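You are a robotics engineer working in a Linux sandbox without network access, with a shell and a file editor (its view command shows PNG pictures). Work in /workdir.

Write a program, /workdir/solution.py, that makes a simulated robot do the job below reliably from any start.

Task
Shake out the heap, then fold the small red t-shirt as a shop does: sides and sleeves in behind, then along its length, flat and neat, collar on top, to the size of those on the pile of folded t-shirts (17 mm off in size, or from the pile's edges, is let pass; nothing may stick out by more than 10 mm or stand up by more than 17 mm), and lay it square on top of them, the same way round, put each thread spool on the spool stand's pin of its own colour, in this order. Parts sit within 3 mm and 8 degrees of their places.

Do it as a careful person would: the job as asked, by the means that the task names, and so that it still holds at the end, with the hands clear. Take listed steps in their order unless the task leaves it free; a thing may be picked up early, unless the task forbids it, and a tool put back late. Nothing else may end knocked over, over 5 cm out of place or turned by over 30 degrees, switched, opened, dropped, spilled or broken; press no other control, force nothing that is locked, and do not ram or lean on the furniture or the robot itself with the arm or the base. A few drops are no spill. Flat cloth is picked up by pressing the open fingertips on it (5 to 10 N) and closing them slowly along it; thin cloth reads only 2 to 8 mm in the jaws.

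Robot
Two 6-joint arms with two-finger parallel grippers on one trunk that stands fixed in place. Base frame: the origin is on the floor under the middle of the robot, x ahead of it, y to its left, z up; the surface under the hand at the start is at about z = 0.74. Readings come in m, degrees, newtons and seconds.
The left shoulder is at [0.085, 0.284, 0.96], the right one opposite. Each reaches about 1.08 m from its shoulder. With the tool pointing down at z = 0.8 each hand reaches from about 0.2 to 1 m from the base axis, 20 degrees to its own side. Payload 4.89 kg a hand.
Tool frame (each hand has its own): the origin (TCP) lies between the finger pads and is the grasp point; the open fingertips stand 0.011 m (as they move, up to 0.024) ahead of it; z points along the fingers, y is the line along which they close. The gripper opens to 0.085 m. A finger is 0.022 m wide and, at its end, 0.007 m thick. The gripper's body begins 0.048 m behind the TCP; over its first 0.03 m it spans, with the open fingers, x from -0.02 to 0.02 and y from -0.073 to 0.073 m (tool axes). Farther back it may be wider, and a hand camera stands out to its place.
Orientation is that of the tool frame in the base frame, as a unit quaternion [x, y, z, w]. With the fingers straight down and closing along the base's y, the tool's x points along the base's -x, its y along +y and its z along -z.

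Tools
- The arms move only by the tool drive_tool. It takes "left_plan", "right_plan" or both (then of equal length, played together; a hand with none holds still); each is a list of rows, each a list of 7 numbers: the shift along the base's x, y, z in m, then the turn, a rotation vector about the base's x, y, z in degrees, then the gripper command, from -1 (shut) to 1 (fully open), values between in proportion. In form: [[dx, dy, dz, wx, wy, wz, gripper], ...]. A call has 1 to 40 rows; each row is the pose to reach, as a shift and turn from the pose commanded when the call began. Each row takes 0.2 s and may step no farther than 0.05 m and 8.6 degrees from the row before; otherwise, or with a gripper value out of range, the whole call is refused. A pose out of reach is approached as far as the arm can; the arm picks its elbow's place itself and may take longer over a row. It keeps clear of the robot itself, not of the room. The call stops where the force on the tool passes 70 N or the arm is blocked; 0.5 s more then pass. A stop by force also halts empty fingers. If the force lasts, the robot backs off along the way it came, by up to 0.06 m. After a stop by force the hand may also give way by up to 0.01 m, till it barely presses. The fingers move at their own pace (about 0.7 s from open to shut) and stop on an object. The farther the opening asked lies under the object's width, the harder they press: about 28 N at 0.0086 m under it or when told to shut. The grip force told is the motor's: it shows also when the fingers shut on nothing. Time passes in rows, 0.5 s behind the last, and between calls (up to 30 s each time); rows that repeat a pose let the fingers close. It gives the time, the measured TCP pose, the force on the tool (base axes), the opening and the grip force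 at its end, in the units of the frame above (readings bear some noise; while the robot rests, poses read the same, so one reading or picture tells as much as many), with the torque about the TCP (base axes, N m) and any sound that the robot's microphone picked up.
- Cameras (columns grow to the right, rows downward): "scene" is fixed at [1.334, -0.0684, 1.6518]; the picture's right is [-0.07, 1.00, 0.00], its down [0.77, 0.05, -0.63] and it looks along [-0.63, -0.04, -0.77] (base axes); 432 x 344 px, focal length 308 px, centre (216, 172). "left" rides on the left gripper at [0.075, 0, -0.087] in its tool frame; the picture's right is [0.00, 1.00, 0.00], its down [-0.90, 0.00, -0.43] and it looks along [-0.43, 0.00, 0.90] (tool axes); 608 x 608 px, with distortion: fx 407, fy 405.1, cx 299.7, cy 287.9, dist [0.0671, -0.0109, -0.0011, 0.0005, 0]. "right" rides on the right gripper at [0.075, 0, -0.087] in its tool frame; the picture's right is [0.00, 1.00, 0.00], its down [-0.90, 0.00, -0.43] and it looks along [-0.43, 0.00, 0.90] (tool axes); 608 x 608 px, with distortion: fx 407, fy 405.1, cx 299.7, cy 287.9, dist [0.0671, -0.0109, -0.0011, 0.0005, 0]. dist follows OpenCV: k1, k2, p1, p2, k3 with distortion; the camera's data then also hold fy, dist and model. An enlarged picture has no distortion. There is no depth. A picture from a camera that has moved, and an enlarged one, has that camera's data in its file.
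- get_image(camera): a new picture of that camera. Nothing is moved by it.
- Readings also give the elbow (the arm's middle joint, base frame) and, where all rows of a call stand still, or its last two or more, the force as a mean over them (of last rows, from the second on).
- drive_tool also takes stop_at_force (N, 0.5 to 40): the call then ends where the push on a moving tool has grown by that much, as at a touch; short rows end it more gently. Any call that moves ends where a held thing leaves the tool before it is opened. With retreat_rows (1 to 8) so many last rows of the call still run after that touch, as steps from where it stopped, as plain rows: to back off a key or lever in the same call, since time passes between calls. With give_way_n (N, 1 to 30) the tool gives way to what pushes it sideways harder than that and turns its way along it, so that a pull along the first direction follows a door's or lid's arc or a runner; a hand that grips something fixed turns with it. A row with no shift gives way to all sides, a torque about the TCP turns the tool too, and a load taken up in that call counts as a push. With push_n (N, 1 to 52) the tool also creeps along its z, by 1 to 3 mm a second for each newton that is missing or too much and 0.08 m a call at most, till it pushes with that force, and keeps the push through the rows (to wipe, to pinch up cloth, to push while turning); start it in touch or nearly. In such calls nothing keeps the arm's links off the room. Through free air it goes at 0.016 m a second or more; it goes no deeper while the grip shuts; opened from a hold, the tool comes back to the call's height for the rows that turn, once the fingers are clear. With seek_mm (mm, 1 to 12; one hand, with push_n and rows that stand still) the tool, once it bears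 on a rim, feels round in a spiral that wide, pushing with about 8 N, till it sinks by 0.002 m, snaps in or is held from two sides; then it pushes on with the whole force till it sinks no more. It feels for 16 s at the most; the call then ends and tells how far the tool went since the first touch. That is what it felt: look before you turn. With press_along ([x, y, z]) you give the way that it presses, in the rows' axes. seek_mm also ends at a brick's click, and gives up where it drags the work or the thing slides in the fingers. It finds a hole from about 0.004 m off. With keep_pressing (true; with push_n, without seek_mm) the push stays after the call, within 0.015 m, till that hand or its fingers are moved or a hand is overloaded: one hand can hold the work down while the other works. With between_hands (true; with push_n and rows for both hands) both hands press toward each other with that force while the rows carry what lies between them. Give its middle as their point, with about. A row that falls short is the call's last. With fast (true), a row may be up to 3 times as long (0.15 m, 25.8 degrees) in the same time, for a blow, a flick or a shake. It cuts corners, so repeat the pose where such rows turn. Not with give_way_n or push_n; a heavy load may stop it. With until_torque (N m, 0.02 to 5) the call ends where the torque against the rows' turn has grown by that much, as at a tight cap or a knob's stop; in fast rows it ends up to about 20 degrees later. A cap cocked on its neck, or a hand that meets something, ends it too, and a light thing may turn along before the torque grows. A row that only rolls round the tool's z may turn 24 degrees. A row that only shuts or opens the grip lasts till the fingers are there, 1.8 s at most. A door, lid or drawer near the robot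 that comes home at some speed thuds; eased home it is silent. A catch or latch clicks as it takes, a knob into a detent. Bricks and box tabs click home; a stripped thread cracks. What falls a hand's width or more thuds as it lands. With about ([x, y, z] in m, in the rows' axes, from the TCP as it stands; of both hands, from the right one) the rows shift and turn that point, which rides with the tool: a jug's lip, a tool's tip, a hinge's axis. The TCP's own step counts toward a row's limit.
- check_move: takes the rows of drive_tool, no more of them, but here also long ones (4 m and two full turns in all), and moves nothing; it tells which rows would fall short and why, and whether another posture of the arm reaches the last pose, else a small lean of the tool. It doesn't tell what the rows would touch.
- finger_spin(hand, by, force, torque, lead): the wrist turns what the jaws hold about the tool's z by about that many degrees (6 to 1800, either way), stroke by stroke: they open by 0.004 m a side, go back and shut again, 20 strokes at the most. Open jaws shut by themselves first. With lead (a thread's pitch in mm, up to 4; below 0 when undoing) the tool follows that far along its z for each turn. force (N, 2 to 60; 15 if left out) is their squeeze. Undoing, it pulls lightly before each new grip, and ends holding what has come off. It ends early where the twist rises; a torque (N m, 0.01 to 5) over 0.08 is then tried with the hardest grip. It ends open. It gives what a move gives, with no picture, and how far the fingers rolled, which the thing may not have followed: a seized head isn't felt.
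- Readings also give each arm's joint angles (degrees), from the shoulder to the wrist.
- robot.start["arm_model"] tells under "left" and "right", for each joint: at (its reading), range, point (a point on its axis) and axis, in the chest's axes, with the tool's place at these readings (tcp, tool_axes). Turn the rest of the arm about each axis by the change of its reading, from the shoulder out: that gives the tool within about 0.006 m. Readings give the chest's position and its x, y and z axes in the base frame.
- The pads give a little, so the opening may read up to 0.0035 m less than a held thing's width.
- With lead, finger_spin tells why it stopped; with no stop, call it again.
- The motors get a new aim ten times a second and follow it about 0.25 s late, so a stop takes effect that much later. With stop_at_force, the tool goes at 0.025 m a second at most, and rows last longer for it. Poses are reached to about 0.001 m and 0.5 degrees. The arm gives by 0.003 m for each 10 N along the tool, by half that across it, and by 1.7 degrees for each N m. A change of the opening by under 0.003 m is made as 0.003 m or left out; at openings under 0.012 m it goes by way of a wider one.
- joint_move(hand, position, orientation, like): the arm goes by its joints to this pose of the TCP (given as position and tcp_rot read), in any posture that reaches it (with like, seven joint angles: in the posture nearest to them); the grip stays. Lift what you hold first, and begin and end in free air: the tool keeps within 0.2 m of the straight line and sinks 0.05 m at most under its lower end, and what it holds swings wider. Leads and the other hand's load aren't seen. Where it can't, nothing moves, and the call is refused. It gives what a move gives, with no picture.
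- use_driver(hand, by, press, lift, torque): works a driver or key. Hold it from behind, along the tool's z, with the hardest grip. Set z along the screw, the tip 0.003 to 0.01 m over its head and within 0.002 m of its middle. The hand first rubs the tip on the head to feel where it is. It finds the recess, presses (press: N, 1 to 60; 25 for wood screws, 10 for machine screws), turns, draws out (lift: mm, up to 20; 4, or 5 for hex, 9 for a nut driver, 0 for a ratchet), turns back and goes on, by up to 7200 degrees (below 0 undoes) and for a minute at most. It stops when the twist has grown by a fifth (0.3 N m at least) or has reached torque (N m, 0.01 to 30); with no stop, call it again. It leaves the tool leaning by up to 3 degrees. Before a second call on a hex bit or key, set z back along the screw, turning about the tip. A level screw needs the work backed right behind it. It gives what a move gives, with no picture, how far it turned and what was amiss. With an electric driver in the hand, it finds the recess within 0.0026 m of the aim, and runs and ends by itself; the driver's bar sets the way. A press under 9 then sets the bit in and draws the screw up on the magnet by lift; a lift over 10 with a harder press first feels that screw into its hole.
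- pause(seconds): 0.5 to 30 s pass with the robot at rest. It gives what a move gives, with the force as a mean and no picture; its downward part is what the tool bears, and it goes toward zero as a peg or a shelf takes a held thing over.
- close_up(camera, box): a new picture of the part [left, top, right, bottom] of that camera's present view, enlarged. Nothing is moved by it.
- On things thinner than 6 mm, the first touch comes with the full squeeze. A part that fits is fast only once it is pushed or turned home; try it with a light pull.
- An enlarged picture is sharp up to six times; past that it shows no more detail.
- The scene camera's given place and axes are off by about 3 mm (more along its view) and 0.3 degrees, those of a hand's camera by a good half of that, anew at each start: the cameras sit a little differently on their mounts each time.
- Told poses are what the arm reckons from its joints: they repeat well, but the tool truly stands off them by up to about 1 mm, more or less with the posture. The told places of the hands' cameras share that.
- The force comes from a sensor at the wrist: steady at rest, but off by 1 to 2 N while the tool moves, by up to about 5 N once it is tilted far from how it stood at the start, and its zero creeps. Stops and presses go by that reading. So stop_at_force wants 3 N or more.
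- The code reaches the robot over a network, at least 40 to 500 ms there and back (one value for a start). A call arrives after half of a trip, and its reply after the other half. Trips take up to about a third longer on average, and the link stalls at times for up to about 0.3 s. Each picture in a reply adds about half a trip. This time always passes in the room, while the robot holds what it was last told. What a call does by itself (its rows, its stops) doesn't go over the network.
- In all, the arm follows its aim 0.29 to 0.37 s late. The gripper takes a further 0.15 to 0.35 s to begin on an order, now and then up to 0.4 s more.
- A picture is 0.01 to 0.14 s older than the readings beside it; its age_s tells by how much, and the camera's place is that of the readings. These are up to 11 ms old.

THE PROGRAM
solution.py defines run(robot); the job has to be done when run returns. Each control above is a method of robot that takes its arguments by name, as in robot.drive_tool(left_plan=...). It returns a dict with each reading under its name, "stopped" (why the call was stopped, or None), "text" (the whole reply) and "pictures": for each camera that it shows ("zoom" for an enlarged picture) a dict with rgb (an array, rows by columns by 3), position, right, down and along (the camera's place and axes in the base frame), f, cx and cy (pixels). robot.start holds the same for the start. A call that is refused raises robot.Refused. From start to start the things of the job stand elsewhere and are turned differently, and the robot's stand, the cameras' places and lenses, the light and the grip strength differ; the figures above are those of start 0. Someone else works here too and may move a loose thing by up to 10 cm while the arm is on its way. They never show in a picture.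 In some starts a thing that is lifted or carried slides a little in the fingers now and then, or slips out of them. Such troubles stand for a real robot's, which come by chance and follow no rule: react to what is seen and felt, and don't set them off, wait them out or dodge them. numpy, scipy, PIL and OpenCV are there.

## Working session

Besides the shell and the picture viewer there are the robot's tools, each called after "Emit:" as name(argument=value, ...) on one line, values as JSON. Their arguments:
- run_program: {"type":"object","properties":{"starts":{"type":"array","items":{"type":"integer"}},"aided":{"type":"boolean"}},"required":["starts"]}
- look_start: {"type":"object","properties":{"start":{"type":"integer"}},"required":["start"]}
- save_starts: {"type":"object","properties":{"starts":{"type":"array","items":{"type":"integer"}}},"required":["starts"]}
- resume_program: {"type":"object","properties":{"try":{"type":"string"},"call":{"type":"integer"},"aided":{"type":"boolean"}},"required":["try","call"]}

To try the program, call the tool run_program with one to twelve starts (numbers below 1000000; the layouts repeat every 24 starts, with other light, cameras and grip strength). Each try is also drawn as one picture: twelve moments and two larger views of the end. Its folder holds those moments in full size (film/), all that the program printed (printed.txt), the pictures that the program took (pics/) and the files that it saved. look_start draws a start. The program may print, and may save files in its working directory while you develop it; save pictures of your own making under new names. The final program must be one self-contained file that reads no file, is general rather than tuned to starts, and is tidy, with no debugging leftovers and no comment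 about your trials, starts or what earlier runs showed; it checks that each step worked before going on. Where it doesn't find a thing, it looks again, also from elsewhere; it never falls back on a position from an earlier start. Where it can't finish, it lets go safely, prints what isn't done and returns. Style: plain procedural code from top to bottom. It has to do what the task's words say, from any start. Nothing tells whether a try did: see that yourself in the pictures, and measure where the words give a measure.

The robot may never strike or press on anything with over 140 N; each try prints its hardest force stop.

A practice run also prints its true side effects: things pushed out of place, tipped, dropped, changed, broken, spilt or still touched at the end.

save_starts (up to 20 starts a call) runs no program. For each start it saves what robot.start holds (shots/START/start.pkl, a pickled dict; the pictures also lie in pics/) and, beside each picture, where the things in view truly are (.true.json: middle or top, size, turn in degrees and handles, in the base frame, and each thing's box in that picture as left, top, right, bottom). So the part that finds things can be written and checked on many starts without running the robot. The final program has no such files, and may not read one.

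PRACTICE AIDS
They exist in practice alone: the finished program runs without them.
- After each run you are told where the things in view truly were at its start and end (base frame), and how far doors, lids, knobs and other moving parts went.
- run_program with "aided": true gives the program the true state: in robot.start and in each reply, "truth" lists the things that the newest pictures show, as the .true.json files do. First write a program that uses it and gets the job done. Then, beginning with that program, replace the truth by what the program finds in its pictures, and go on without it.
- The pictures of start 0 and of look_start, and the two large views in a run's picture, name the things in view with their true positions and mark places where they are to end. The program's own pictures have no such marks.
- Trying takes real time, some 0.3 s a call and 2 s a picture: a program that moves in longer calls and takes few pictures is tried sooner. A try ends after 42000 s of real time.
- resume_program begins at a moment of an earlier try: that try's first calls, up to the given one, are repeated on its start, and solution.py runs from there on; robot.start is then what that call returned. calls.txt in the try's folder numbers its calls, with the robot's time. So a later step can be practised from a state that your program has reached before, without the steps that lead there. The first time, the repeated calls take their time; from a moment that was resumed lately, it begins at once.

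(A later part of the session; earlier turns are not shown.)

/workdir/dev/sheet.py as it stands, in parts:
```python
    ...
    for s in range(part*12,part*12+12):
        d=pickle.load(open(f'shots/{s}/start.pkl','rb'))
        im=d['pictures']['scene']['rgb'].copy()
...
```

View /workdir/view/scenes0.png

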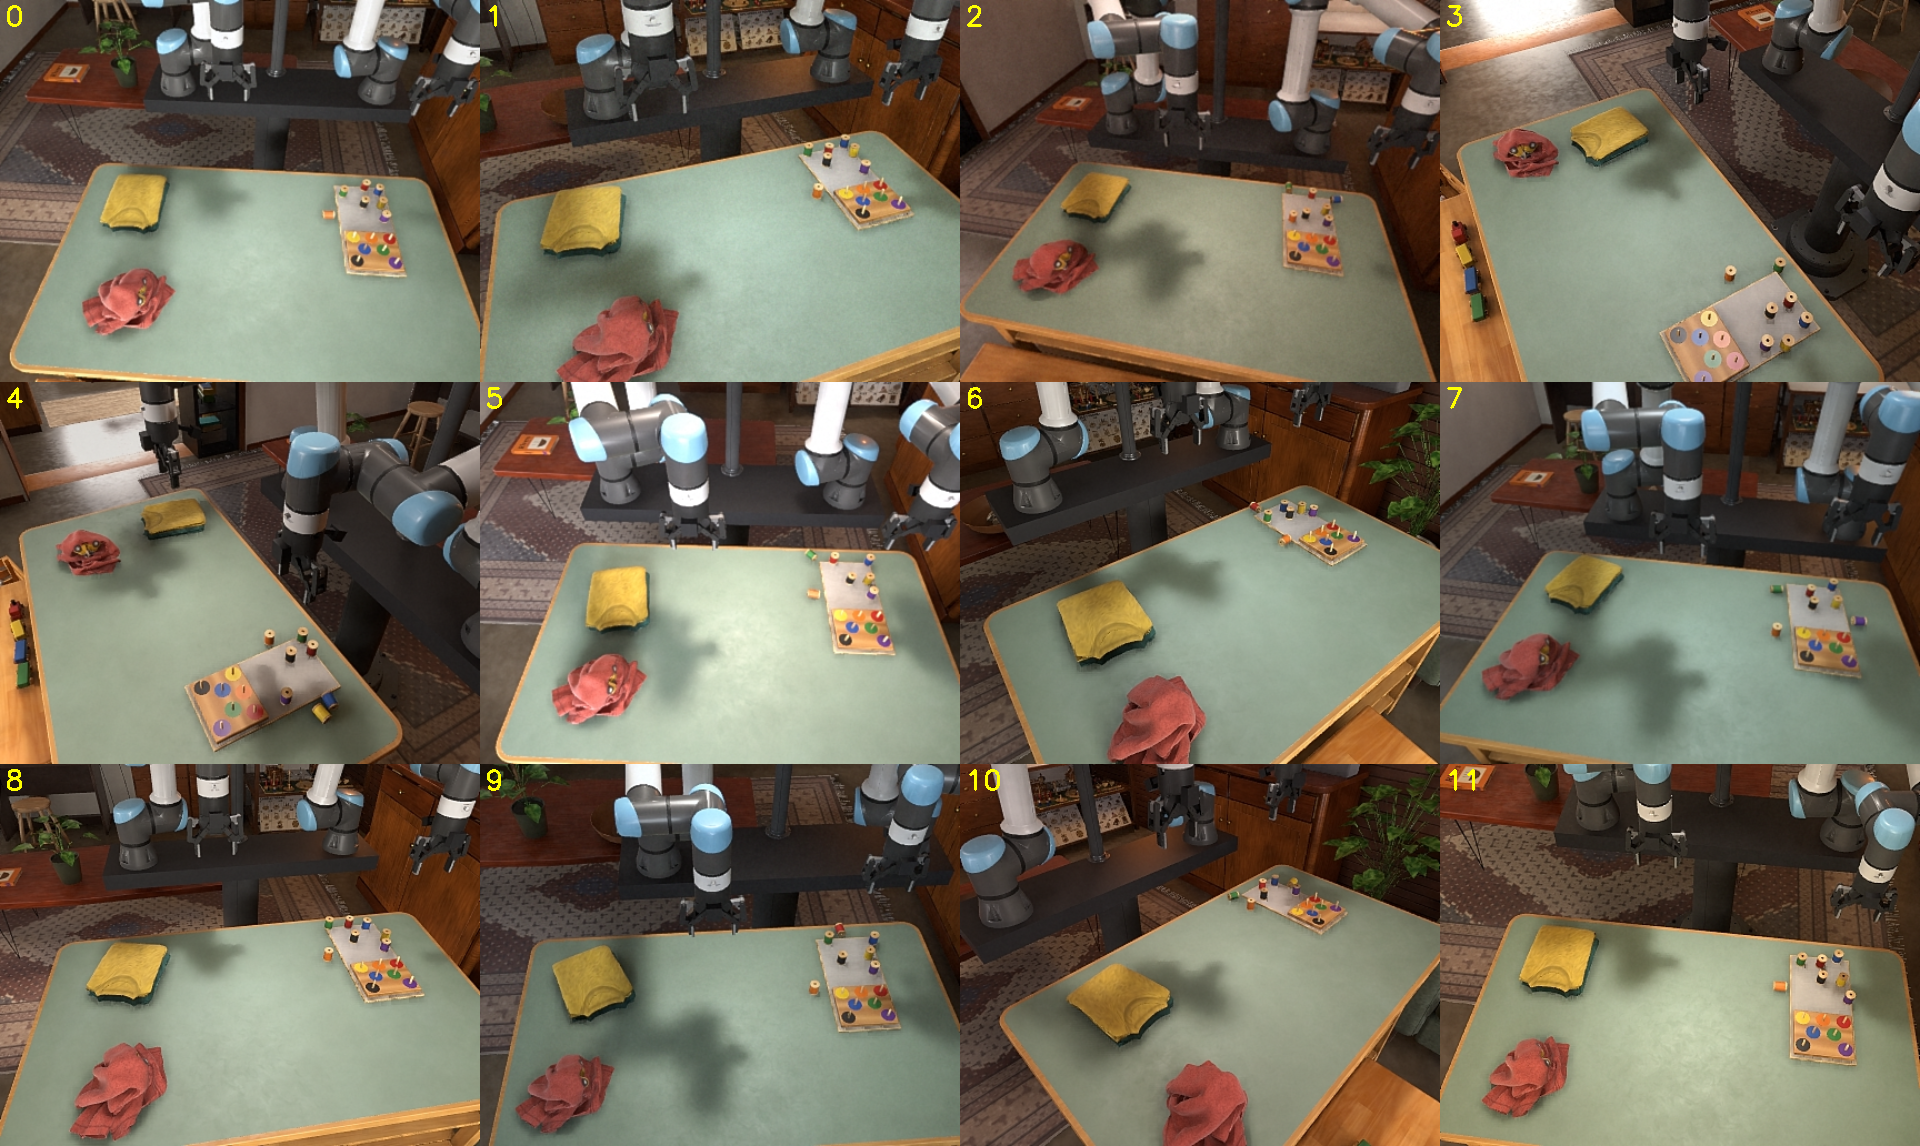

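View /workdir/view/scenes1.png

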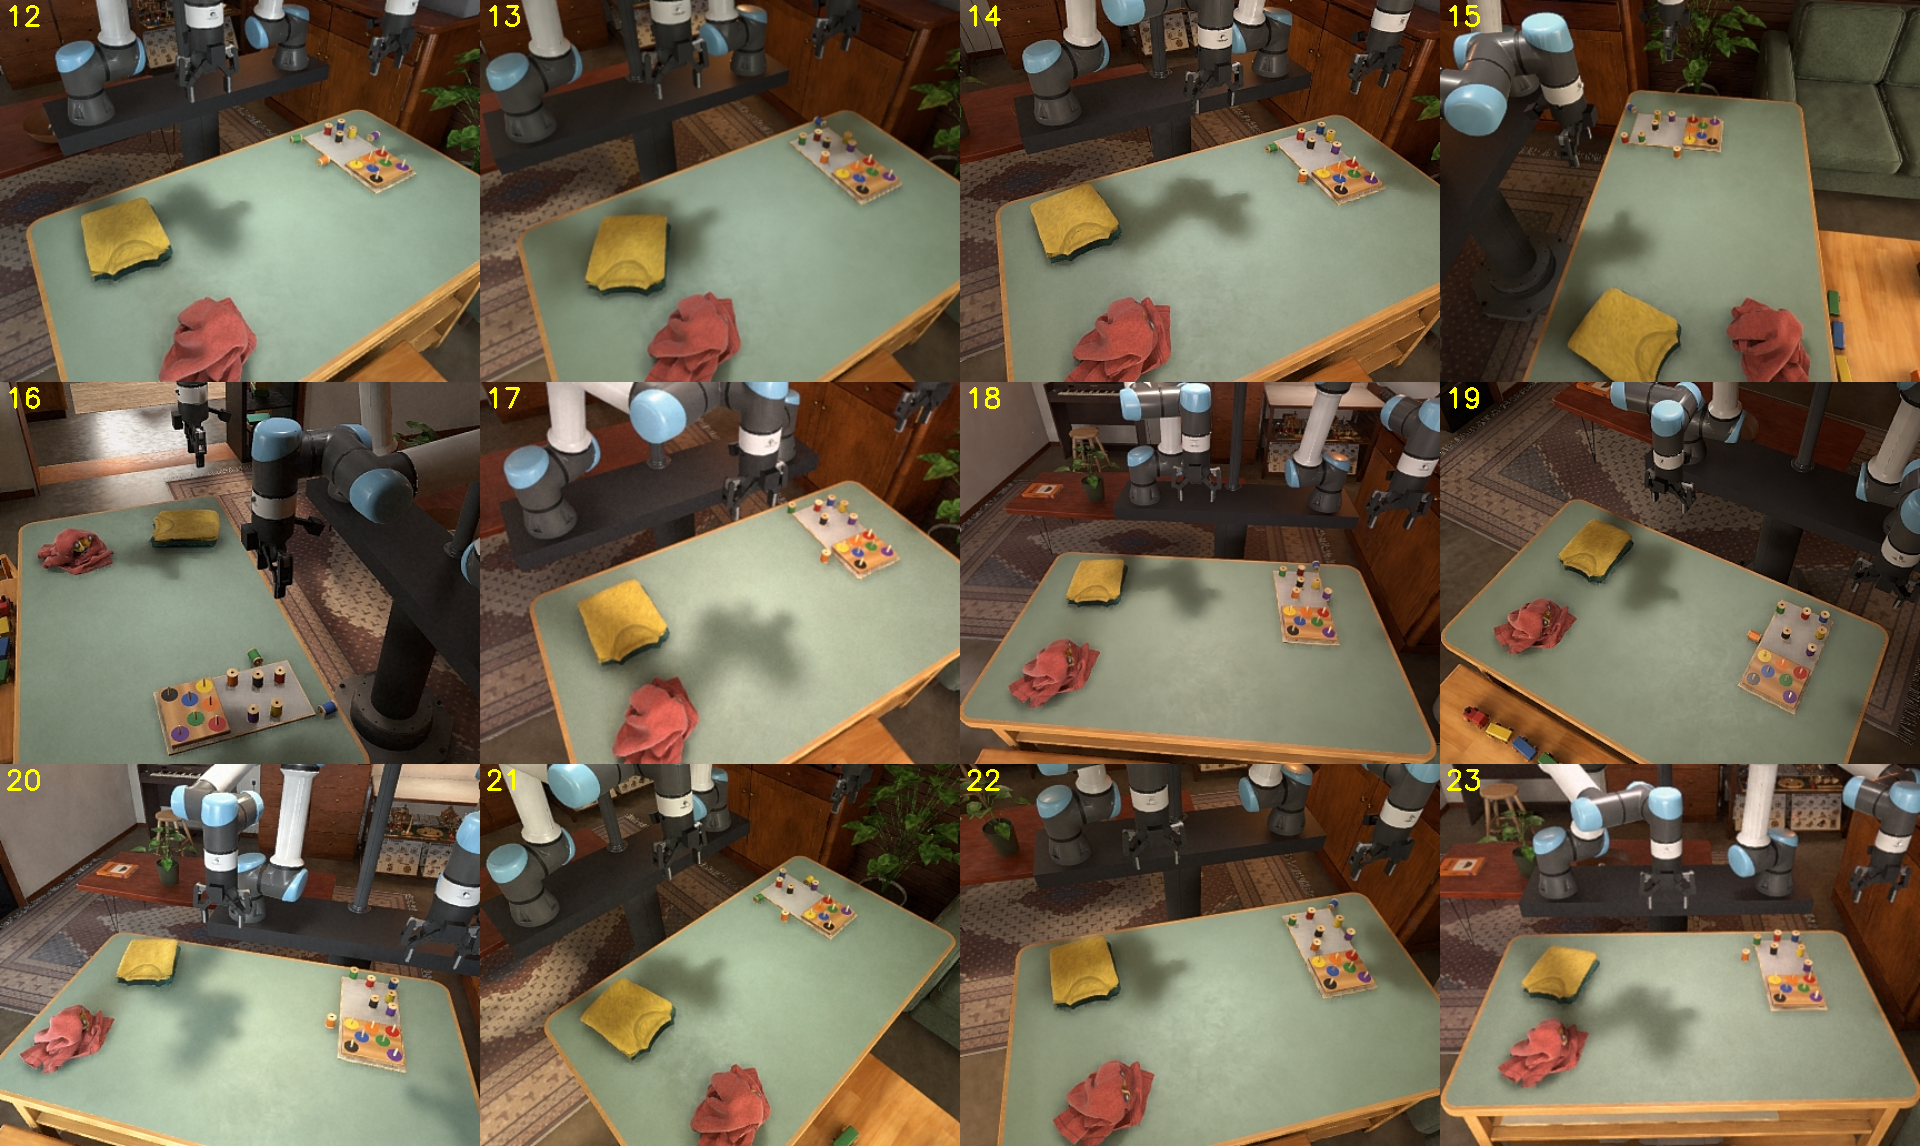

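```bash
cd /workdir; python3 - <<'E'
import json,pickle,numpy as np
for s in range(24):
    ts={}
    for c in ['scene','left','right']:
        for x in json.load(open(f'/workdir/shots/{s}/pics/000_{c}.true.json'))['things']:
            ts[(x['name'],tuple(x['centre']))]=x
    t=list(ts.values())
    sh=[x for x in t if 'red t' in x['name']][0]
    c=np.array(sh['centre'])
    oc=np.array(sh['own_corners'])-c; n=np.array(sh['neck'])-c
    print(s,c[:2],np.round(oc[:,:2],3).tolist(),np.round(n,3)[:2], round(np.degrees(np.arctan2(n[1],n[0]))))
    for x in t:
        if 'folded' in x['name']: print('     ',{k:v for k,v in x.items() if k not in('box','name')})
E
cat runs/002_start1/pics/000_scene.json; ls -R runs
```

```text
0 [ 0.994 -0.391] [[-0.077, 0.02], [-0.006, 0.005], [0.017, -0.109], [-0.03, 0.09]] [ 0.073 -0.047] -33
1 [ 0.898 -0.492] [[-0.078, 0.019], [-0.006, 0.005], [0.018, -0.109], [-0.031, 0.09]] [ 0.073 -0.046] -32
      {'centre': [0.537, -0.536, 0.771], 'size': [0.189, 0.229, 0.021], 'yaw': -103.0, 'tilt': 0, 'foot_top_z': [0.761, 0.782]}
      {'centre': [0.547, -0.537, 0.75], 'size': [0.189, 0.229, 0.021], 'yaw': -105.0, 'tilt': 0, 'foot_top_z': [0.738, 0.762]}
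2 [ 0.798 -0.351] [[-0.074, 0.029], [-0.004, 0.006], [0.005, -0.11], [-0.018, 0.093]] [ 0.068 -0.055] -39
3 [ 1.033 -0.452] [[-0.077, 0.019], [-0.006, 0.005], [0.018, -0.109], [-0.03, 0.09]] [ 0.073 -0.046] -32
      {'centre': [0.771, -0.403, 0.771], 'size': [0.189, 0.229, 0.021], 'yaw': -81.0, 'tilt': 0, 'foot_top_z': [0.761, 0.782]}
      {'centre': [0.782, -0.391, 0.75], 'size': [0.189, 0.229, 0.021], 'yaw': -83.0, 'tilt': 0, 'foot_top_z': [0.738, 0.762]}
4 [ 0.877 -0.44 ] [[-0.079, 0.01], [-0.006, 0.004], [0.03, -0.107], [-0.04, 0.086]] [ 0.078 -0.038] -26
      {'centre': [0.559, -0.503, 0.771], 'size': [0.189, 0.229, 0.021], 'yaw': -100.0, 'tilt': 0, 'foot_top_z': [0.761, 0.782]}
      {'centre': [0.569, -0.506, 0.75], 'size': [0.189, 0.229, 0.021], 'yaw': -102.0, 'tilt': 0, 'foot_top_z': [0.738, 0.762]}
5 [ 0.797 -0.331] [[-0.077, 0.02], [-0.006, 0.005], [0.017, -0.109], [-0.03, 0.09]] [ 0.073 -0.047] -33
      {'centre': [0.52, -0.34, 0.771], 'size': [0.189, 0.229, 0.021], 'yaw': -81.0, 'tilt': 0, 'foot_top_z': [0.761, 0.782]}
      {'centre': [0.531, -0.329, 0.75], 'size': [0.189, 0.229, 0.021], 'yaw': -84.0, 'tilt': 0, 'foot_top_z': [0.738, 0.762]}
6 [ 0.943 -0.499] [[-0.079, -0.006], [-0.007, 0.004], [0.051, -0.097], [-0.057, 0.076]] [ 0.084 -0.021] -14
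7 [ 0.772 -0.478] [[-0.079, 0.006], [-0.006, 0.004], [0.036, -0.105], [-0.044, 0.083]] [ 0.08  -0.034] -23
8 [ 1.026 -0.41 ] [[-0.075, -0.027], [-0.007, 0.001], [0.075, -0.081], [-0.074, 0.059]] [0.087 0.001] 1
      {'centre': [0.666, -0.422, 0.771], 'size': [0.189, 0.229, 0.021], 'yaw': -107.0, 'tilt': 0, 'foot_top_z': [0.761, 0.782]}
      {'centre': [0.675, -0.421, 0.75], 'size': [0.189, 0.229, 0.021], 'yaw': -109.0, 'tilt': 0, 'foot_top_z': [0.738, 0.762]}
9 [ 0.846 -0.639] [[-0.079, 0.004], [-0.006, 0.004], [0.038, -0.104], [-0.046, 0.082]] [ 0.081 -0.032] -22
10 [ 0.926 -0.414] [[-0.078, -0.013], [-0.007, 0.002], [0.059, -0.094], [-0.062, 0.071]] [ 0.086 -0.015] -10
      {'centre': [0.577, -0.367, 0.771], 'size': [0.189, 0.229, 0.021], 'yaw': -82.0, 'tilt': 0, 'foot_top_z': [0.761, 0.782]}
      {'centre': [0.589, -0.357, 0.75], 'size': [0.189, 0.229, 0.021], 'yaw': -85.0, 'tilt': 0, 'foot_top_z': [0.738, 0.762]}
11 [ 1.    -0.393] [[-0.074, -0.027], [-0.007, 0.002], [0.076, -0.08], [-0.074, 0.058]] [0.087 0.002] 1
      {'centre': [0.65, -0.409, 0.771], 'size': [0.189, 0.229, 0.021], 'yaw': -92.0, 'tilt': 0, 'foot_top_z': [0.761, 0.782]}
      {'centre': [0.66, -0.408, 0.75], 'size': [0.189, 0.229, 0.021], 'yaw': -95.0, 'tilt': 0, 'foot_top_z': [0.738, 0.762]}
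12 [ 0.983 -0.452] [[-0.078, -0.014], [-0.007, 0.002], [0.06, -0.093], [-0.063, 0.07]] [ 0.086 -0.014] -9
      {'centre': [0.627, -0.501, 0.771], 'size': [0.189, 0.229, 0.021], 'yaw': -96.0, 'tilt': 0, 'foot_top_z': [0.761, 0.782]}
      {'centre': [0.637, -0.504, 0.75], 'size': [0.189, 0.229, 0.021], 'yaw': -98.0, 'tilt': 0, 'foot_top_z': [0.738, 0.762]}
13 [ 0.929 -0.276] [[-0.078, 0.014], [-0.006, 0.005], [0.025, -0.108], [-0.035, 0.087]] [ 0.077 -0.042] -29
      {'centre': [0.655, -0.317, 0.771], 'size': [0.189, 0.229, 0.021], 'yaw': -119.0, 'tilt': 0, 'foot_top_z': [0.761, 0.782]}
      {'centre': [0.663, -0.314, 0.75], 'size': [0.189, 0.229, 0.021], 'yaw': -122.0, 'tilt': 0, 'foot_top_z': [0.738, 0.762]}
14 [ 0.919 -0.44 ] [[-0.078, 0.013], [-0.006, 0.005], [0.027, -0.107], [-0.037, 0.087]] [ 0.077 -0.04 ] -27
15 [ 1.02  -0.431] [[-0.079, 0.012], [-0.006, 0.004], [0.028, -0.107], [-0.038, 0.086]] [ 0.077 -0.04 ] -27
      {'centre': [0.689, -0.467, 0.771], 'size': [0.189, 0.229, 0.021], 'yaw': -113.0, 'tilt': 0, 'foot_top_z': [0.761, 0.782]}
16 [ 1.001 -0.394] [[-0.071, -0.034], [-0.007, 0.0], [0.083, -0.073], [-0.08, 0.05]] [0.086 0.01 ] 7
      {'centre': [0.646, -0.43, 0.771], 'size': [0.189, 0.229, 0.021], 'yaw': -106.0, 'tilt': 0, 'foot_top_z': [0.761, 0.782]}
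      {'centre': [0.656, -0.429, 0.75], 'size': [0.189, 0.229, 0.021], 'yaw': -108.0, 'tilt': 0, 'foot_top_z': [0.738, 0.762]}
17 [ 0.778 -0.371] [[-0.078, -0.016], [-0.008, 0.002], [0.063, -0.091], [-0.066, 0.068]] [ 0.086 -0.011] -7
      {'centre': [0.486, -0.348, 0.771], 'size': [0.189, 0.229, 0.021], 'yaw': -89.0, 'tilt': 0, 'foot_top_z': [0.761, 0.782]}
18 [ 0.974 -0.488] [[-0.079, -0.007], [-0.007, 0.004], [0.053, -0.096], [-0.059, 0.075]] [ 0.084 -0.019] -13
19 [ 0.946 -0.458] [[-0.077, -0.017], [-0.007, 0.002], [0.065, -0.09], [-0.066, 0.067]] [ 0.087 -0.01 ] -7
      {'centre': [0.615, -0.47, 0.771], 'size': [0.189, 0.229, 0.021], 'yaw': -90.0, 'tilt': 0, 'foot_top_z': [0.761, 0.782]}
      {'centre': [0.625, -0.467, 0.75], 'size': [0.189, 0.229, 0.021], 'yaw': -93.0, 'tilt': 0, 'foot_top_z': [0.738, 0.762]}
20 [ 0.741 -0.751] [[-0.074, -0.028], [-0.007, 0.001], [0.077, -0.08], [-0.075, 0.057]] [0.087 0.003] 2
      {'centre': [0.39, -0.686, 0.771], 'size': [0.189, 0.229, 0.021], 'yaw': -76.0, 'tilt': 0, 'foot_top_z': [0.761, 0.782]}
      {'centre': [0.4, -0.673, 0.75], 'size': [0.189, 0.229, 0.021], 'yaw': -79.0, 'tilt': 0, 'foot_top_z': [0.738, 0.762]}
21 [ 0.98  -0.375] [[-0.076, 0.022], [-0.005, 0.006], [0.014, -0.109], [-0.026, 0.091]] [ 0.072 -0.049] -34
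      {'centre': [0.602, -0.411, 0.771], 'size': [0.189, 0.229, 0.021], 'yaw': -77.0, 'tilt': 0, 'foot_top_z': [0.761, 0.782]}
      {'centre': [0.612, -0.399, 0.75], 'size': [0.189, 0.229, 0.021], 'yaw': -79.0, 'tilt': 0, 'foot_top_z': [0.738, 0.762]}
22 [ 0.971 -0.36 ] [[-0.077, 0.017], [-0.005, 0.005], [0.021, -0.108], [-0.031, 0.089]] [ 0.075 -0.044] -30
      {'centre': [0.585, -0.403, 0.771], 'size': [0.189, 0.229, 0.021], 'yaw': -85.0, 'tilt': 0, 'foot_top_z': [0.761, 0.782]}
      {'centre': [0.597, -0.395, 0.75], 'size': [0.189, 0.229, 0.021], 'yaw': -87.0, 'tilt': 0, 'foot_top_z': [0.738, 0.762]}
23 [ 0.815 -0.32 ] [[-0.079, -0.003], [-0.006, 0.004], [0.047, -0.1], [-0.053, 0.078]] [ 0.084 -0.024] -16
      {'centre': [0.51, -0.337, 0.771], 'size': [0.189, 0.229, 0.021], 'yaw': -107.0, 'tilt': 0, 'foot_top_z': [0.761, 0.782]}
{"position": [1.3313, -0.4428, 1.4868], "right": [0.3133, 0.9497, 0.0], "down": [0.622, -0.2052, -0.7557], "along": [-0.7176, 0.2367, -0.6549], "f": 366.7, "cx": 216.0, "cy": 172.0, "age_s": 0.075}runs:
002_start1

runs/002_start1:
pics

runs/002_start1/pics:
000_left.json
000_left.png
000_right.json
000_right.png
000_scene.json
000_scene.png
```

View /workdir/runs/002_start1/pics/000_right.png

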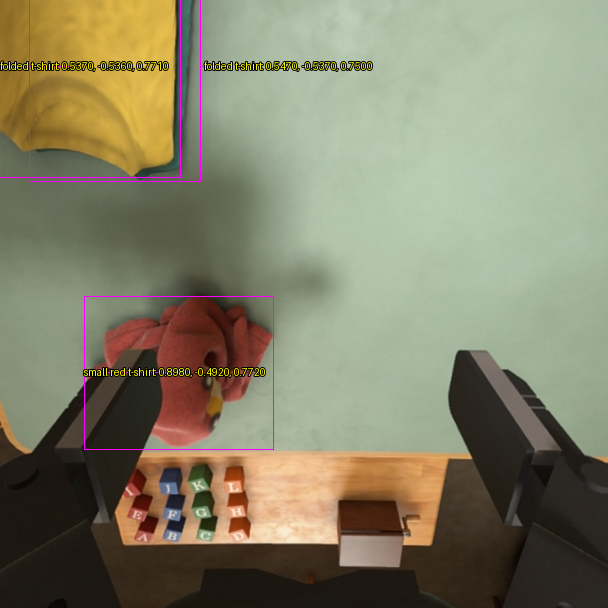

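```bash
cd /workdir; cat > dev/base.py <<'E'
import time
import numpy as np
import cv2
from scipy.spatial.transform import Rotation as Rot

HANDS = ("left", "right")
DOWN = Rot.from_quat([0, 1, 0, 0])
S = {}


def begin(robot):
    S["robot"] = robot
    S["aim"] = {}
    S["grip"] = {}
    S["last"] = robot.start
    for h in HANDS:
        S["aim"][h] = (np.array(robot.start[h + "_position"], float), Rot.from_quat(robot.start[h + "_tcp_rot"]))
        w = robot.start[h + "_width"]
        S["grip"][h] = 1.0 if w > 0.08 else (-1.0 if w < 0.015 else w / 0.0425 - 1)


def tool(yaw=0.0, lean=0.0, towards=0.0):
    """Fingers down, turned by yaw about the vertical, tips swung by lean towards that bearing."""
    t = np.radians(towards)
    return Rot.from_rotvec(np.radians(lean) * np.array([np.sin(t), -np.cos(t), 0])) * Rot.from_euler("z", yaw, degrees=True) * DOWN


def play(tracks, **kw):
    """tracks: hand -> list of (pos, rot, grip), one per row."""
    n = max(len(t) for t in tracks.values())
    r = None
    for i in range(0, n, 40):
        plans = {}
        for h, t in tracks.items():
            t = list(t) + [t[-1]] * (n - len(t))
            p0, r0 = S["aim"][h]
            plans[h + "_plan"] = [[*map(float, p - p0), *map(float, (q * r0.inv()).as_rotvec(degrees=True)), float(g)] for p, q, g in t[i:i + 40]]
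            p, q, g = t[i:i + 40][-1]
            S["aim"][h] = (np.array(p, float), q)
            S["grip"][h] = g
        t0 = time.time()
        r = S["robot"].drive_tool(**plans, **kw)
        S["last"] = r
        for h in tracks:
            p, q = np.array(r[h + "_position"]), Rot.from_quat(r[h + "_tcp_rot"])
            if r["stopped"] or kw.get("push_n") or np.linalg.norm(p - S["aim"][h][0]) > 0.006 or (q * S["aim"][h][1].inv()).magnitude() > 0.05:
                print("  resync", h, np.round(p - S["aim"][h][0], 4), r["stopped"])
                S["aim"][h] = (p, q)
        print("t=%.1f real=%.1f" % (r["time_s"], time.time() - t0), *[(h[0], r[h + "_position"], r[h + "_width"], r[h + "_contact_force"]) for h in tracks], list(r.get("pictures", {})))
        if r["stopped"]:
            break
    return r


def go(step=0.04, turn=7.5, hold=0, rows=1, opts=None, **goals):
    """goals: hand=(pos, rot, grip); None keeps the present value."""
    full = {}
    n = rows
    for h, (p, q, g) in goals.items():
        p0, q0 = S["aim"][h]
        p = p0 if p is None else np.array(p, float)
        q = q0 if q is None else q
        full[h] = (p, q, g)
        n = max(n, int(np.ceil(np.linalg.norm(p - p0) / step - 1e-6)), int(np.ceil(np.degrees((q * q0.inv()).magnitude()) / turn - 1e-6)))
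    tracks = {}
    for h, (p, q, g) in full.items():
        p0, q0 = S["aim"][h]
        g0 = S["grip"][h]
        g = g0 if g is None else g
        w = (q * q0.inv()).as_rotvec()
        tracks[h] = [(p0 + (p - p0) * k / n, Rot.from_rotvec(w * k / n) * q0, g0 + (g - g0) * k / n) for k in range(1, n + 1)]
        tracks[h] += [tracks[h][-1]] * hold
    return play(tracks, **(opts or {}))


def snap(cam):
    t0 = time.time()
    r = S["robot"].get_image(camera=cam)
    print("snap", cam, "real=%.1f" % (time.time() - t0))
    S["truth"] = r.get("truth")
    return r["pictures"][cam]


def shirt_truth(r=None):
    t = S["truth"] if r is None else r["truth"]
    t = t["things"] if isinstance(t, dict) else t
    return [x for x in t if "red t-shirt" in x["name"]][0]
E
cat > dev/e1.py <<'E'


def run(robot):
    begin(robot)
    print(robot.start["truth"])
    import os
    print(os.getcwd(), os.listdir("."))
    sh = shirt_truth(robot.start)
    c = np.array(sh["centre"])
    r = go(right=([c[0] - 0.13, c[1], 1.0], tool(), 1))
    print(r["text"])
    print(r.keys())
    snap("right")
    r = go(right=([c[0] - 0.0, c[1] + 0.22, 0.95], tool(-90), 1))
    snap("right")
    r = go(right=([c[0], c[1], 0.92], tool(0), 1))
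    r = go(right=([c[0], c[1], 0.80], tool(0), 1), step=0.02)
    r = go(right=(None, None, -1), rows=5, hold=3)
    snap("scene")
    r = go(right=([0.6, -0.1, 1.3], None, None), left=([0.45, 0.35, 1.05], None, None))
    snap("scene")
    print(shirt_truth())
    r = robot.pause(seconds=2)
    print(r["text"])
    snap("scene")
    print(shirt_truth())
E
cat dev/base.py dev/e1.py > solution.py
```

```text
(no output)
```

Emit:
run_program(starts=[5], aided=true)

```text
start 5: the program ran to its end; ended at 31 s after 12 calls; force stops 0; side effects: small tee is still touched; picture: runs/004_start5/film.png
truly, at the start (base frame, m): small red t-shirt middle [0.797, -0.331, 0.772], its own corners (two of the hem, then the upper outer ends) [[0.72, -0.311, 0.741], [0.791, -0.326, 0.741], [0.814, -0.44, 0.741], [0.767, -0.241, 0.741]], the middle of its top edge [0.87, -0.378, 0.745], 21% lying open; red thread spool middle [0.341, 0.349, 0.767], turned 38.0 degrees; orange thread spool middle [0.475, 0.268, 0.752], turned -11.0 degrees; yellow thread spool middle [0.423, 0.446, 0.767], turned 90.0 degrees; green thread spool middle [0.316, 0.28, 0.752], turned 130.0 degrees; blue thread spool middle [0.345, 0.465, 0.767], turned -18.0 degrees; purple thread spool middle [0.477, 0.446, 0.767], turned 90.0 degrees; black thread spool middle [0.423, 0.39, 0.767], turned 90.0 degrees; spool stand middle [0.597, 0.39, 0.77], turned -90.0 degrees; grey sewing board middle [0.505, 0.39, 0.744], turned -90.0 degrees; folded t-shirt middle [0.52, -0.34, 0.771], turned -81.0 degrees; folded t-shirt middle [0.531, -0.329, 0.75], turned -84.0 degrees
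truly, at the end (base frame, m): small red t-shirt middle [0.6, -0.099, 1.23], its own corners (two of the hem, then the upper outer ends) [[0.53, -0.114, 1.162], [0.581, -0.099, 1.207], [0.646, -0.162, 1.153], [0.571, -0.068, 1.071]], the middle of its top edge [0.683, -0.101, 1.189], 13% lying open; red thread spool middle [0.341, 0.349, 0.767], turned 38.0 degrees; orange thread spool middle [0.475, 0.268, 0.752], turned -11.0 degrees; yellow thread spool middle [0.423, 0.446, 0.767], turned 90.0 degrees; green thread spool middle [0.316, 0.28, 0.752], turned 130.0 degrees; blue thread spool middle [0.345, 0.465, 0.767], turned -18.0 degrees; purple thread spool middle [0.477, 0.446, 0.767], turned 90.0 degrees; black thread spool middle [0.423, 0.39, 0.767], turned 90.0 degrees; grey sewing board middle [0.505, 0.39, 0.744], turned -90.0 degrees; spool stand middle [0.597, 0.39, 0.77], turned -90.0 degrees
], [0.0001, -0.0001, 1.0]]
dict_keys(['stopped', 'text', 'time_s', 'left_position', 'left_tcp_rot', 'left_contact_force', 'left_wrist_torque', 'left_width', 'left_finger_force', 'left_joint angles', 'left_elbow', 'right_position', 'right_tcp_rot', 'right_contact_force', 'right_wrist_torque', 'right_width', 'right_finger_force', 'right_joint angles', 'right_elbow', "right joints allow a turn about the tool's z of", 'chest position', 'chest axes', 'truth', 'pictures'])
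snap right real=1.0
t=5.6 real=2.6 ('r', [0.7963, -0.1108, 0.9501], 0.0853, [-0.4, -0.2, 0.1]) []
snap right real=0.9
t=9.2 real=2.9 ('r', [0.7969, -0.3311, 0.9197], 0.0853, [0.1, 0.6, 0.7]) []
t=11.2 real=20.6 ('r', [0.7973, -0.3312, 0.8002], 0.0853, [0.2, 0.1, 0.5]) []
t=24.0 real=281.5 ('r', [0.7973, -0.3311, 0.8005], 0.0096, [-0.2, 0.1, 1.0]) []
snap scene real=3.9
t=28.0 real=96.9 ('r', [0.5998, -0.1, 1.3005], 0.0096, [0.1, -0.1, -0.8]) ('l', [0.4497, 0.3501, 1.0495], 0.0853, [0.2, 0.1, -0.2]) []
snap scene real=3.4
{'name': 'small red t-shirt', 'centre': [0.599, -0.1, 1.23], 'corners': [[0.508, -0.13, 1.192], [0.678, -0.154, 1.214], [0.696, -0.093, 1.196], [0.503, -0.082, 1.138]], 'top_z': 1.331, 'own_corners': [[0.526, -0.112, 1.163], [0.58, -0.099, 1.207], [0.646, -0.162, 1.154], [0.571, -0.077, 1.072]], 'lies_open': 0.13, 'neck': [0.681, -0.1, 1.189]}
time_s: 30.8
left_position: [0.4498, 0.3501, 1.0496]
left_tcp_rot: [0.0, 1.0, 0.0, 0.0]
left_contact_force: [0.3, -0.1, 0.0]
left_mean force: [0.32, -0.12, -0.2]
left_wrist_torque: [0.01, 0.05, 0.01]
left_width: 0.0853
left_finger_force: 0.0
left_joint angles: [-9.6, -15.2, 0.0, 116.7, 101.5, 90.0, -9.6]
left_elbow: [-0.0491, 0.395, 1.3702]
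right_position: [0.6001, -0.1003, 1.3002]
right_tcp_rot: [-0.003, 1.0, 0.001, -0.001]
right_contact_force: [0.3, -0.3, -0.6]
right_mean force: [0.11, 0.0, -0.72]
right_wrist_torque: [0.05, 0.04, 0.01]
right_width: 0.0096
right_finger_force: 27.9
right_joint angles: [18.3, 24.0, 0.0, 36.4, 60.3, 89.9, 18.0]
right_elbow: [0.2219, -0.3591, 1.348]
chest position: [0.0, -0.0, 0.96]
chest axes: [[1.0, 0.0, 0.0], [0.0, 1.0, 0.0], [0.0, 0.0, 1.0]]
snap scene real=3.9
{'name': 'small red t-shirt', 'centre': [0.6, -0.099, 1.23], 'corners': [[0.509, -0.13, 1.191], [0.657, -0.171, 1.158], [0.697, -0.093, 1.196], [0.503, -0.076, 1.137]], 'top_z': 1.331, 'own_corners': [[0.53, -0.114, 1.162], [0.581, -0.099, 1.207], [0.646, -0.162, 1.153], [0.571, -0.068, 1.071]], 'lies_open': 0.13, 'neck': [0.683, -0.101, 1.189]}
```

```bash
cd /workdir; ls -R runs/004_start5; head -c 3000 runs/004_start5/printed.txt; cat runs/004_start5/calls.txt; which gcc g++ cc clang tcc rustc go; python3 -m pip list 2>/dev/null
```

```text
runs/004_start5:
calls.txt
film
film.png
pics
printed.txt
solution.py

runs/004_start5/film:
00_0s.png
01_6s.png
02_6s.png
03_11s.png
04_24s.png
05_24s.png
06_24s.png
07_24s.png
08_28s.png
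09_31s.png
10_31s.png
11_31s.png

runs/004_start5/pics:
000_left.json
000_left.png
000_right.json
000_right.png
000_scene.json
000_scene.png
002_right.json
002_right.png
005_right.json
005_right.png
011_scene.json
011_scene.png
013_scene.json
013_scene.png
015_scene.json
015_scene.png
[{'name': 'small red t-shirt', 'centre': [0.797, -0.331, 0.772], 'corners': [[0.716, -0.252, 0.744], [0.807, -0.458, 0.748], [0.878, -0.403, 0.742], [0.759, -0.215, 0.743]], 'top_z': 0.851, 'own_corners': [[0.72, -0.311, 0.741], [0.791, -0.326, 0.741], [0.814, -0.44, 0.741], [0.767, -0.241, 0.741]], 'lies_open': 0.21, 'neck': [0.87, -0.378, 0.745]}, {'name': 'red thread spool', 'centre': [0.341, 0.349, 0.767], 'size': [0.026, 0.024, 0.036], 'yaw': 38.0, 'tilt': 0, 'foot_top_z': [0.749, 0.785]}, {'name': 'orange thread spool', 'centre': [0.475, 0.268, 0.752], 'size': [0.026, 0.024, 0.036], 'yaw': -11.0, 'tilt': 90, 'foot_top_z': [0.74, 0.764]}, {'name': 'yellow thread spool', 'centre': [0.423, 0.446, 0.767], 'size': [0.026, 0.024, 0.036], 'yaw': 90.0, 'tilt': 0, 'foot_top_z': [0.749, 0.785]}, {'name': 'green thread spool', 'centre': [0.316, 0.28, 0.752], 'size': [0.026, 0.024, 0.036], 'yaw': 130.0, 'tilt': 90, 'foot_top_z': [0.735, 0.77]}, {'name': 'blue thread spool', 'centre': [0.345, 0.465, 0.767], 'size': [0.026, 0.024, 0.036], 'yaw': -18.0, 'tilt': 0, 'foot_top_z': [0.749, 0.785]}, {'name': 'purple thread spool', 'centre': [0.477, 0.446, 0.767], 'size': [0.026, 0.024, 0.036], 'yaw': 90.0, 'tilt': 0, 'foot_top_z': [0.749, 0.785]}, {'name': 'black thread spool', 'centre': [0.423, 0.39, 0.767], 'size': [0.026, 0.024, 0.036], 'yaw': 90.0, 'tilt': 0, 'foot_top_z': [0.749, 0.785]}, {'name': 'spool stand', 'centre': [0.597, 0.39, 0.77], 'size': [0.154, 0.128, 0.042], 'yaw': -90.0, 'tilt': 0, 'foot_top_z':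 [0.749, 0.791]}, {'name': 'grey sewing board', 'centre': [0.505, 0.39, 0.744], 'size': [0.17, 0.33, 0.009], 'yaw': -90.0, 'tilt': 0, 'foot_top_z': [0.74, 0.749]}, {'name': 'folded t-shirt', 'centre': [0.52, -0.34, 0.771], 'size': [0.189, 0.229, 0.021], 'yaw': -81.0, 'tilt': 0, 'foot_top_z': [0.761, 0.782]}, {'name': 'folded t-shirt', 'centre': [0.531, -0.329, 0.75], 'size': [0.189, 0.229, 0.021], 'yaw': -84.0, 'tilt': 0, 'foot_top_z': [0.738, 0.762]}]
/workdir/runs/004_start5 ['.link', 'solution.py', 'printed.txt', 'pics']
t=2.2 real=1.9 ('r', [0.6675, -0.3316, 0.9997], 0.0853, [0.3, -0.1, 0.2]) []
time_s: 2.2
left_position: [0.5154, 0.4281, 1.0364]
left_tcp_rot: [0.0, 1.0, 0.0, 0.0]
left_contact_force: [0.5, -0.1, -0.1]
left_wrist_torque: [0.0, 0.05, 0.0]
left_width: 0.0853
left_finger_force: 0.2
left_joint angles: [-18.2, -5.8, 0.0, 111.2, 105.4, 90.0, -18.2]
left_elbow: [0.0218, 0.4001, 1.3831]
right_position: [0.6675, -0.3316, 0.9997]
right_tcp_rot: [-0.001, 1.0, 0.001, 0.0]
right_contact_force: [0.3, -0.1, 0.2]
right_wrist_torque: [0.02, 0.05, 0.01]
right_width: 0.0853
right_finger_force: 0.1
right_joint angles: [-4.4, 17.4, 0.0, 91.0, 108.4, 89.9, -4.5]
right_elbow: [0.187, -0.4229, 1.3661]
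right joints allow a turn about the tool's z of: [180.0, -170.0]
chest position: [0.0001, -0.0001, 0.96]
chest axes: [[1.0, -0.0001, -0.0001], [0.0001, 1.0, 0.0001], [0.0001, -0.0001, 1.0]]
dict_keys(['stopped', 'text', 'time_s', 'left_position', 'left_tcp1 2.2 s drive_tool
2 2.3 s get_image
3 5.6 s drive_tool
4 5.7 s get_image
5 9.2 s drive_tool
6 11.2 s drive_tool
7 24.0 s drive_tool
8 24.1 s get_image
9 28.0 s drive_tool
10 28.1 s get_image
11 30.8 s pause
12 30.9 s get_imagewhich: no gcc in (/usr/local/sbin:/usr/local/bin:/usr/sbin:/usr/bin:/sbin:/bin)
which: no g++ in (/usr/local/sbin:/usr/local/bin:/usr/sbin:/usr/bin:/sbin:/bin)
which: no cc in (/usr/local/sbin:/usr/local/bin:/usr/sbin:/usr/bin:/sbin:/bin)
which: no clang in (/usr/local/sbin:/usr/local/bin:/usr/sbin:/usr/bin:/sbin:/bin)
which: no tcc in (/usr/local/sbin:/usr/local/bin:/usr/sbin:/usr/bin:/sbin:/bin)
which: no rustc in (/usr/local/sbin:/usr/local/bin:/usr/sbin:/usr/bin:/sbin:/bin)
which: no go in (/usr/local/sbin:/usr/local/bin:/usr/sbin:/usr/bin:/sbin:/bin)
```

View /workdir/runs/004_start5/film.png

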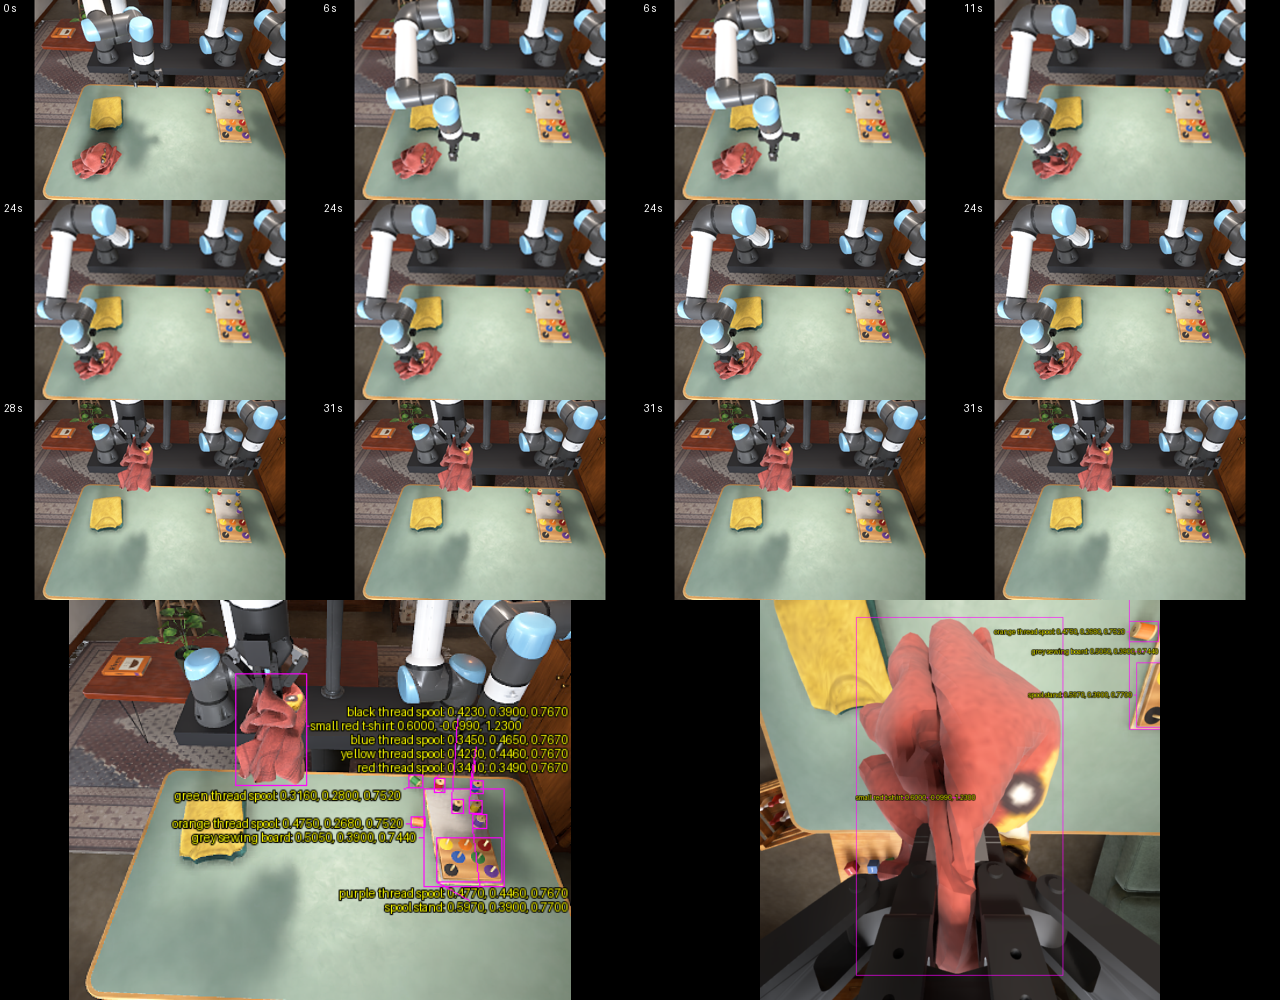

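View /workdir/runs/004_start5/pics/002_right.png

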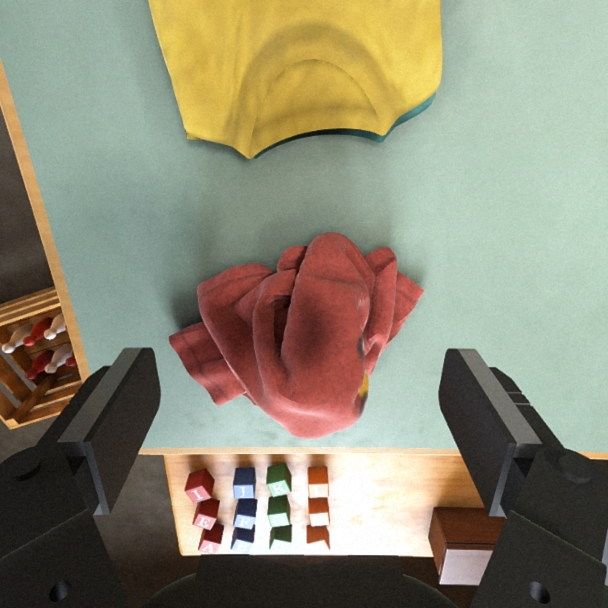

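View /workdir/runs/004_start5/pics/005_right.png

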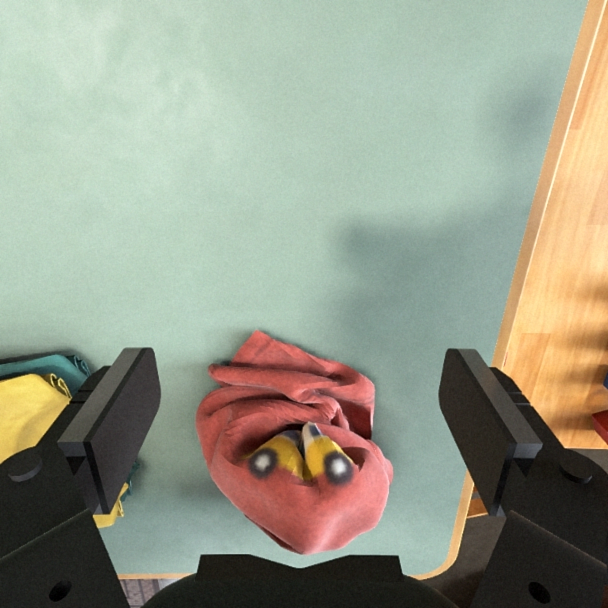

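```bash
cd /workdir; cat > dev/cam.py <<'E'
import numpy as np, cv2, json


def project(pic, pts):
    d = np.asarray(pts, float) - pic["position"]
    z = d @ pic["along"]
    z = np.where(z > 1e-3, z, np.nan)
    x, y = d @ pic["right"] / z, d @ pic["down"] / z
    if pic.get("dist") is not None:
        k1, k2, p1, p2, k3 = pic["dist"]
        r2 = np.minimum(x * x + y * y, 2.5)
        k = 1 + r2 * (k1 + r2 * (k2 + r2 * k3))
        x, y = x * k + 2 * p1 * x * y + p2 * (r2 + 2 * x * x), y * k + p1 * (r2 + 2 * y * y) + 2 * p2 * x * y
    return np.stack([pic["cx"] + pic["f"] * x, pic["cy"] + pic.get("fy", pic["f"]) * y], -1)


def topview(pic, x0, x1, y0, y1, res=0.002, z=0.74):
    X, Y = np.meshgrid(np.arange(x0, x1, res), np.arange(y0, y1, res), indexing="ij")
    uv = np.nan_to_num(project(pic, np.stack([X, Y, np.full_like(X, z)], -1)), nan=-99).astype(np.float32)
    return cv2.remap(pic["rgb"], uv[..., 0], uv[..., 1], cv2.INTER_LINEAR)


def load(path):
    p = {k: (np.array(v) if isinstance(v, list) else v) for k, v in json.load(open(path + ".json")).items()}
    p["rgb"] = cv2.imread(path + ".png")[..., ::-1].copy()
    return p
E
cat > dev/t1.py <<'E'
import sys; sys.path.insert(0,'dev')
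from cam import *
import pickle
ims=[]
for s in [0,1,2,3,9,13,20,23,15]:
    d=pickle.load(open(f'shots/{s}/start.pkl','rb'))
    im=topview(d['pictures']['scene'],0.1,1.3,-1.0,0.8,0.003)
    for x in np.arange(0.1,1.3,0.1):
        r=int(round((x-0.1)/0.003)); im[r,::3]=(255,255,255); cv2.putText(im,'%.1f'%x,(0,r),0,0.35,(255,255,0))
    for y in np.arange(-1,0.79,0.1):
        c=int(round((y+1)/0.003)); im[::3,c]=(255,255,255); cv2.putText(im,'%.1f'%y,(c,395),0,0.3,(255,255,0))
    cv2.putText(im,str(s),(35,25),0,0.9,(255,255,0),2)
    ims.append(im[:400,:600])
cv2.imwrite('view/top.png',np.vstack([np.hstack(ims[i*3:i*3+3]) for i in range(3)])[...,::-1])
E
python3 dev/t1.py
```

```text
(no output)
```

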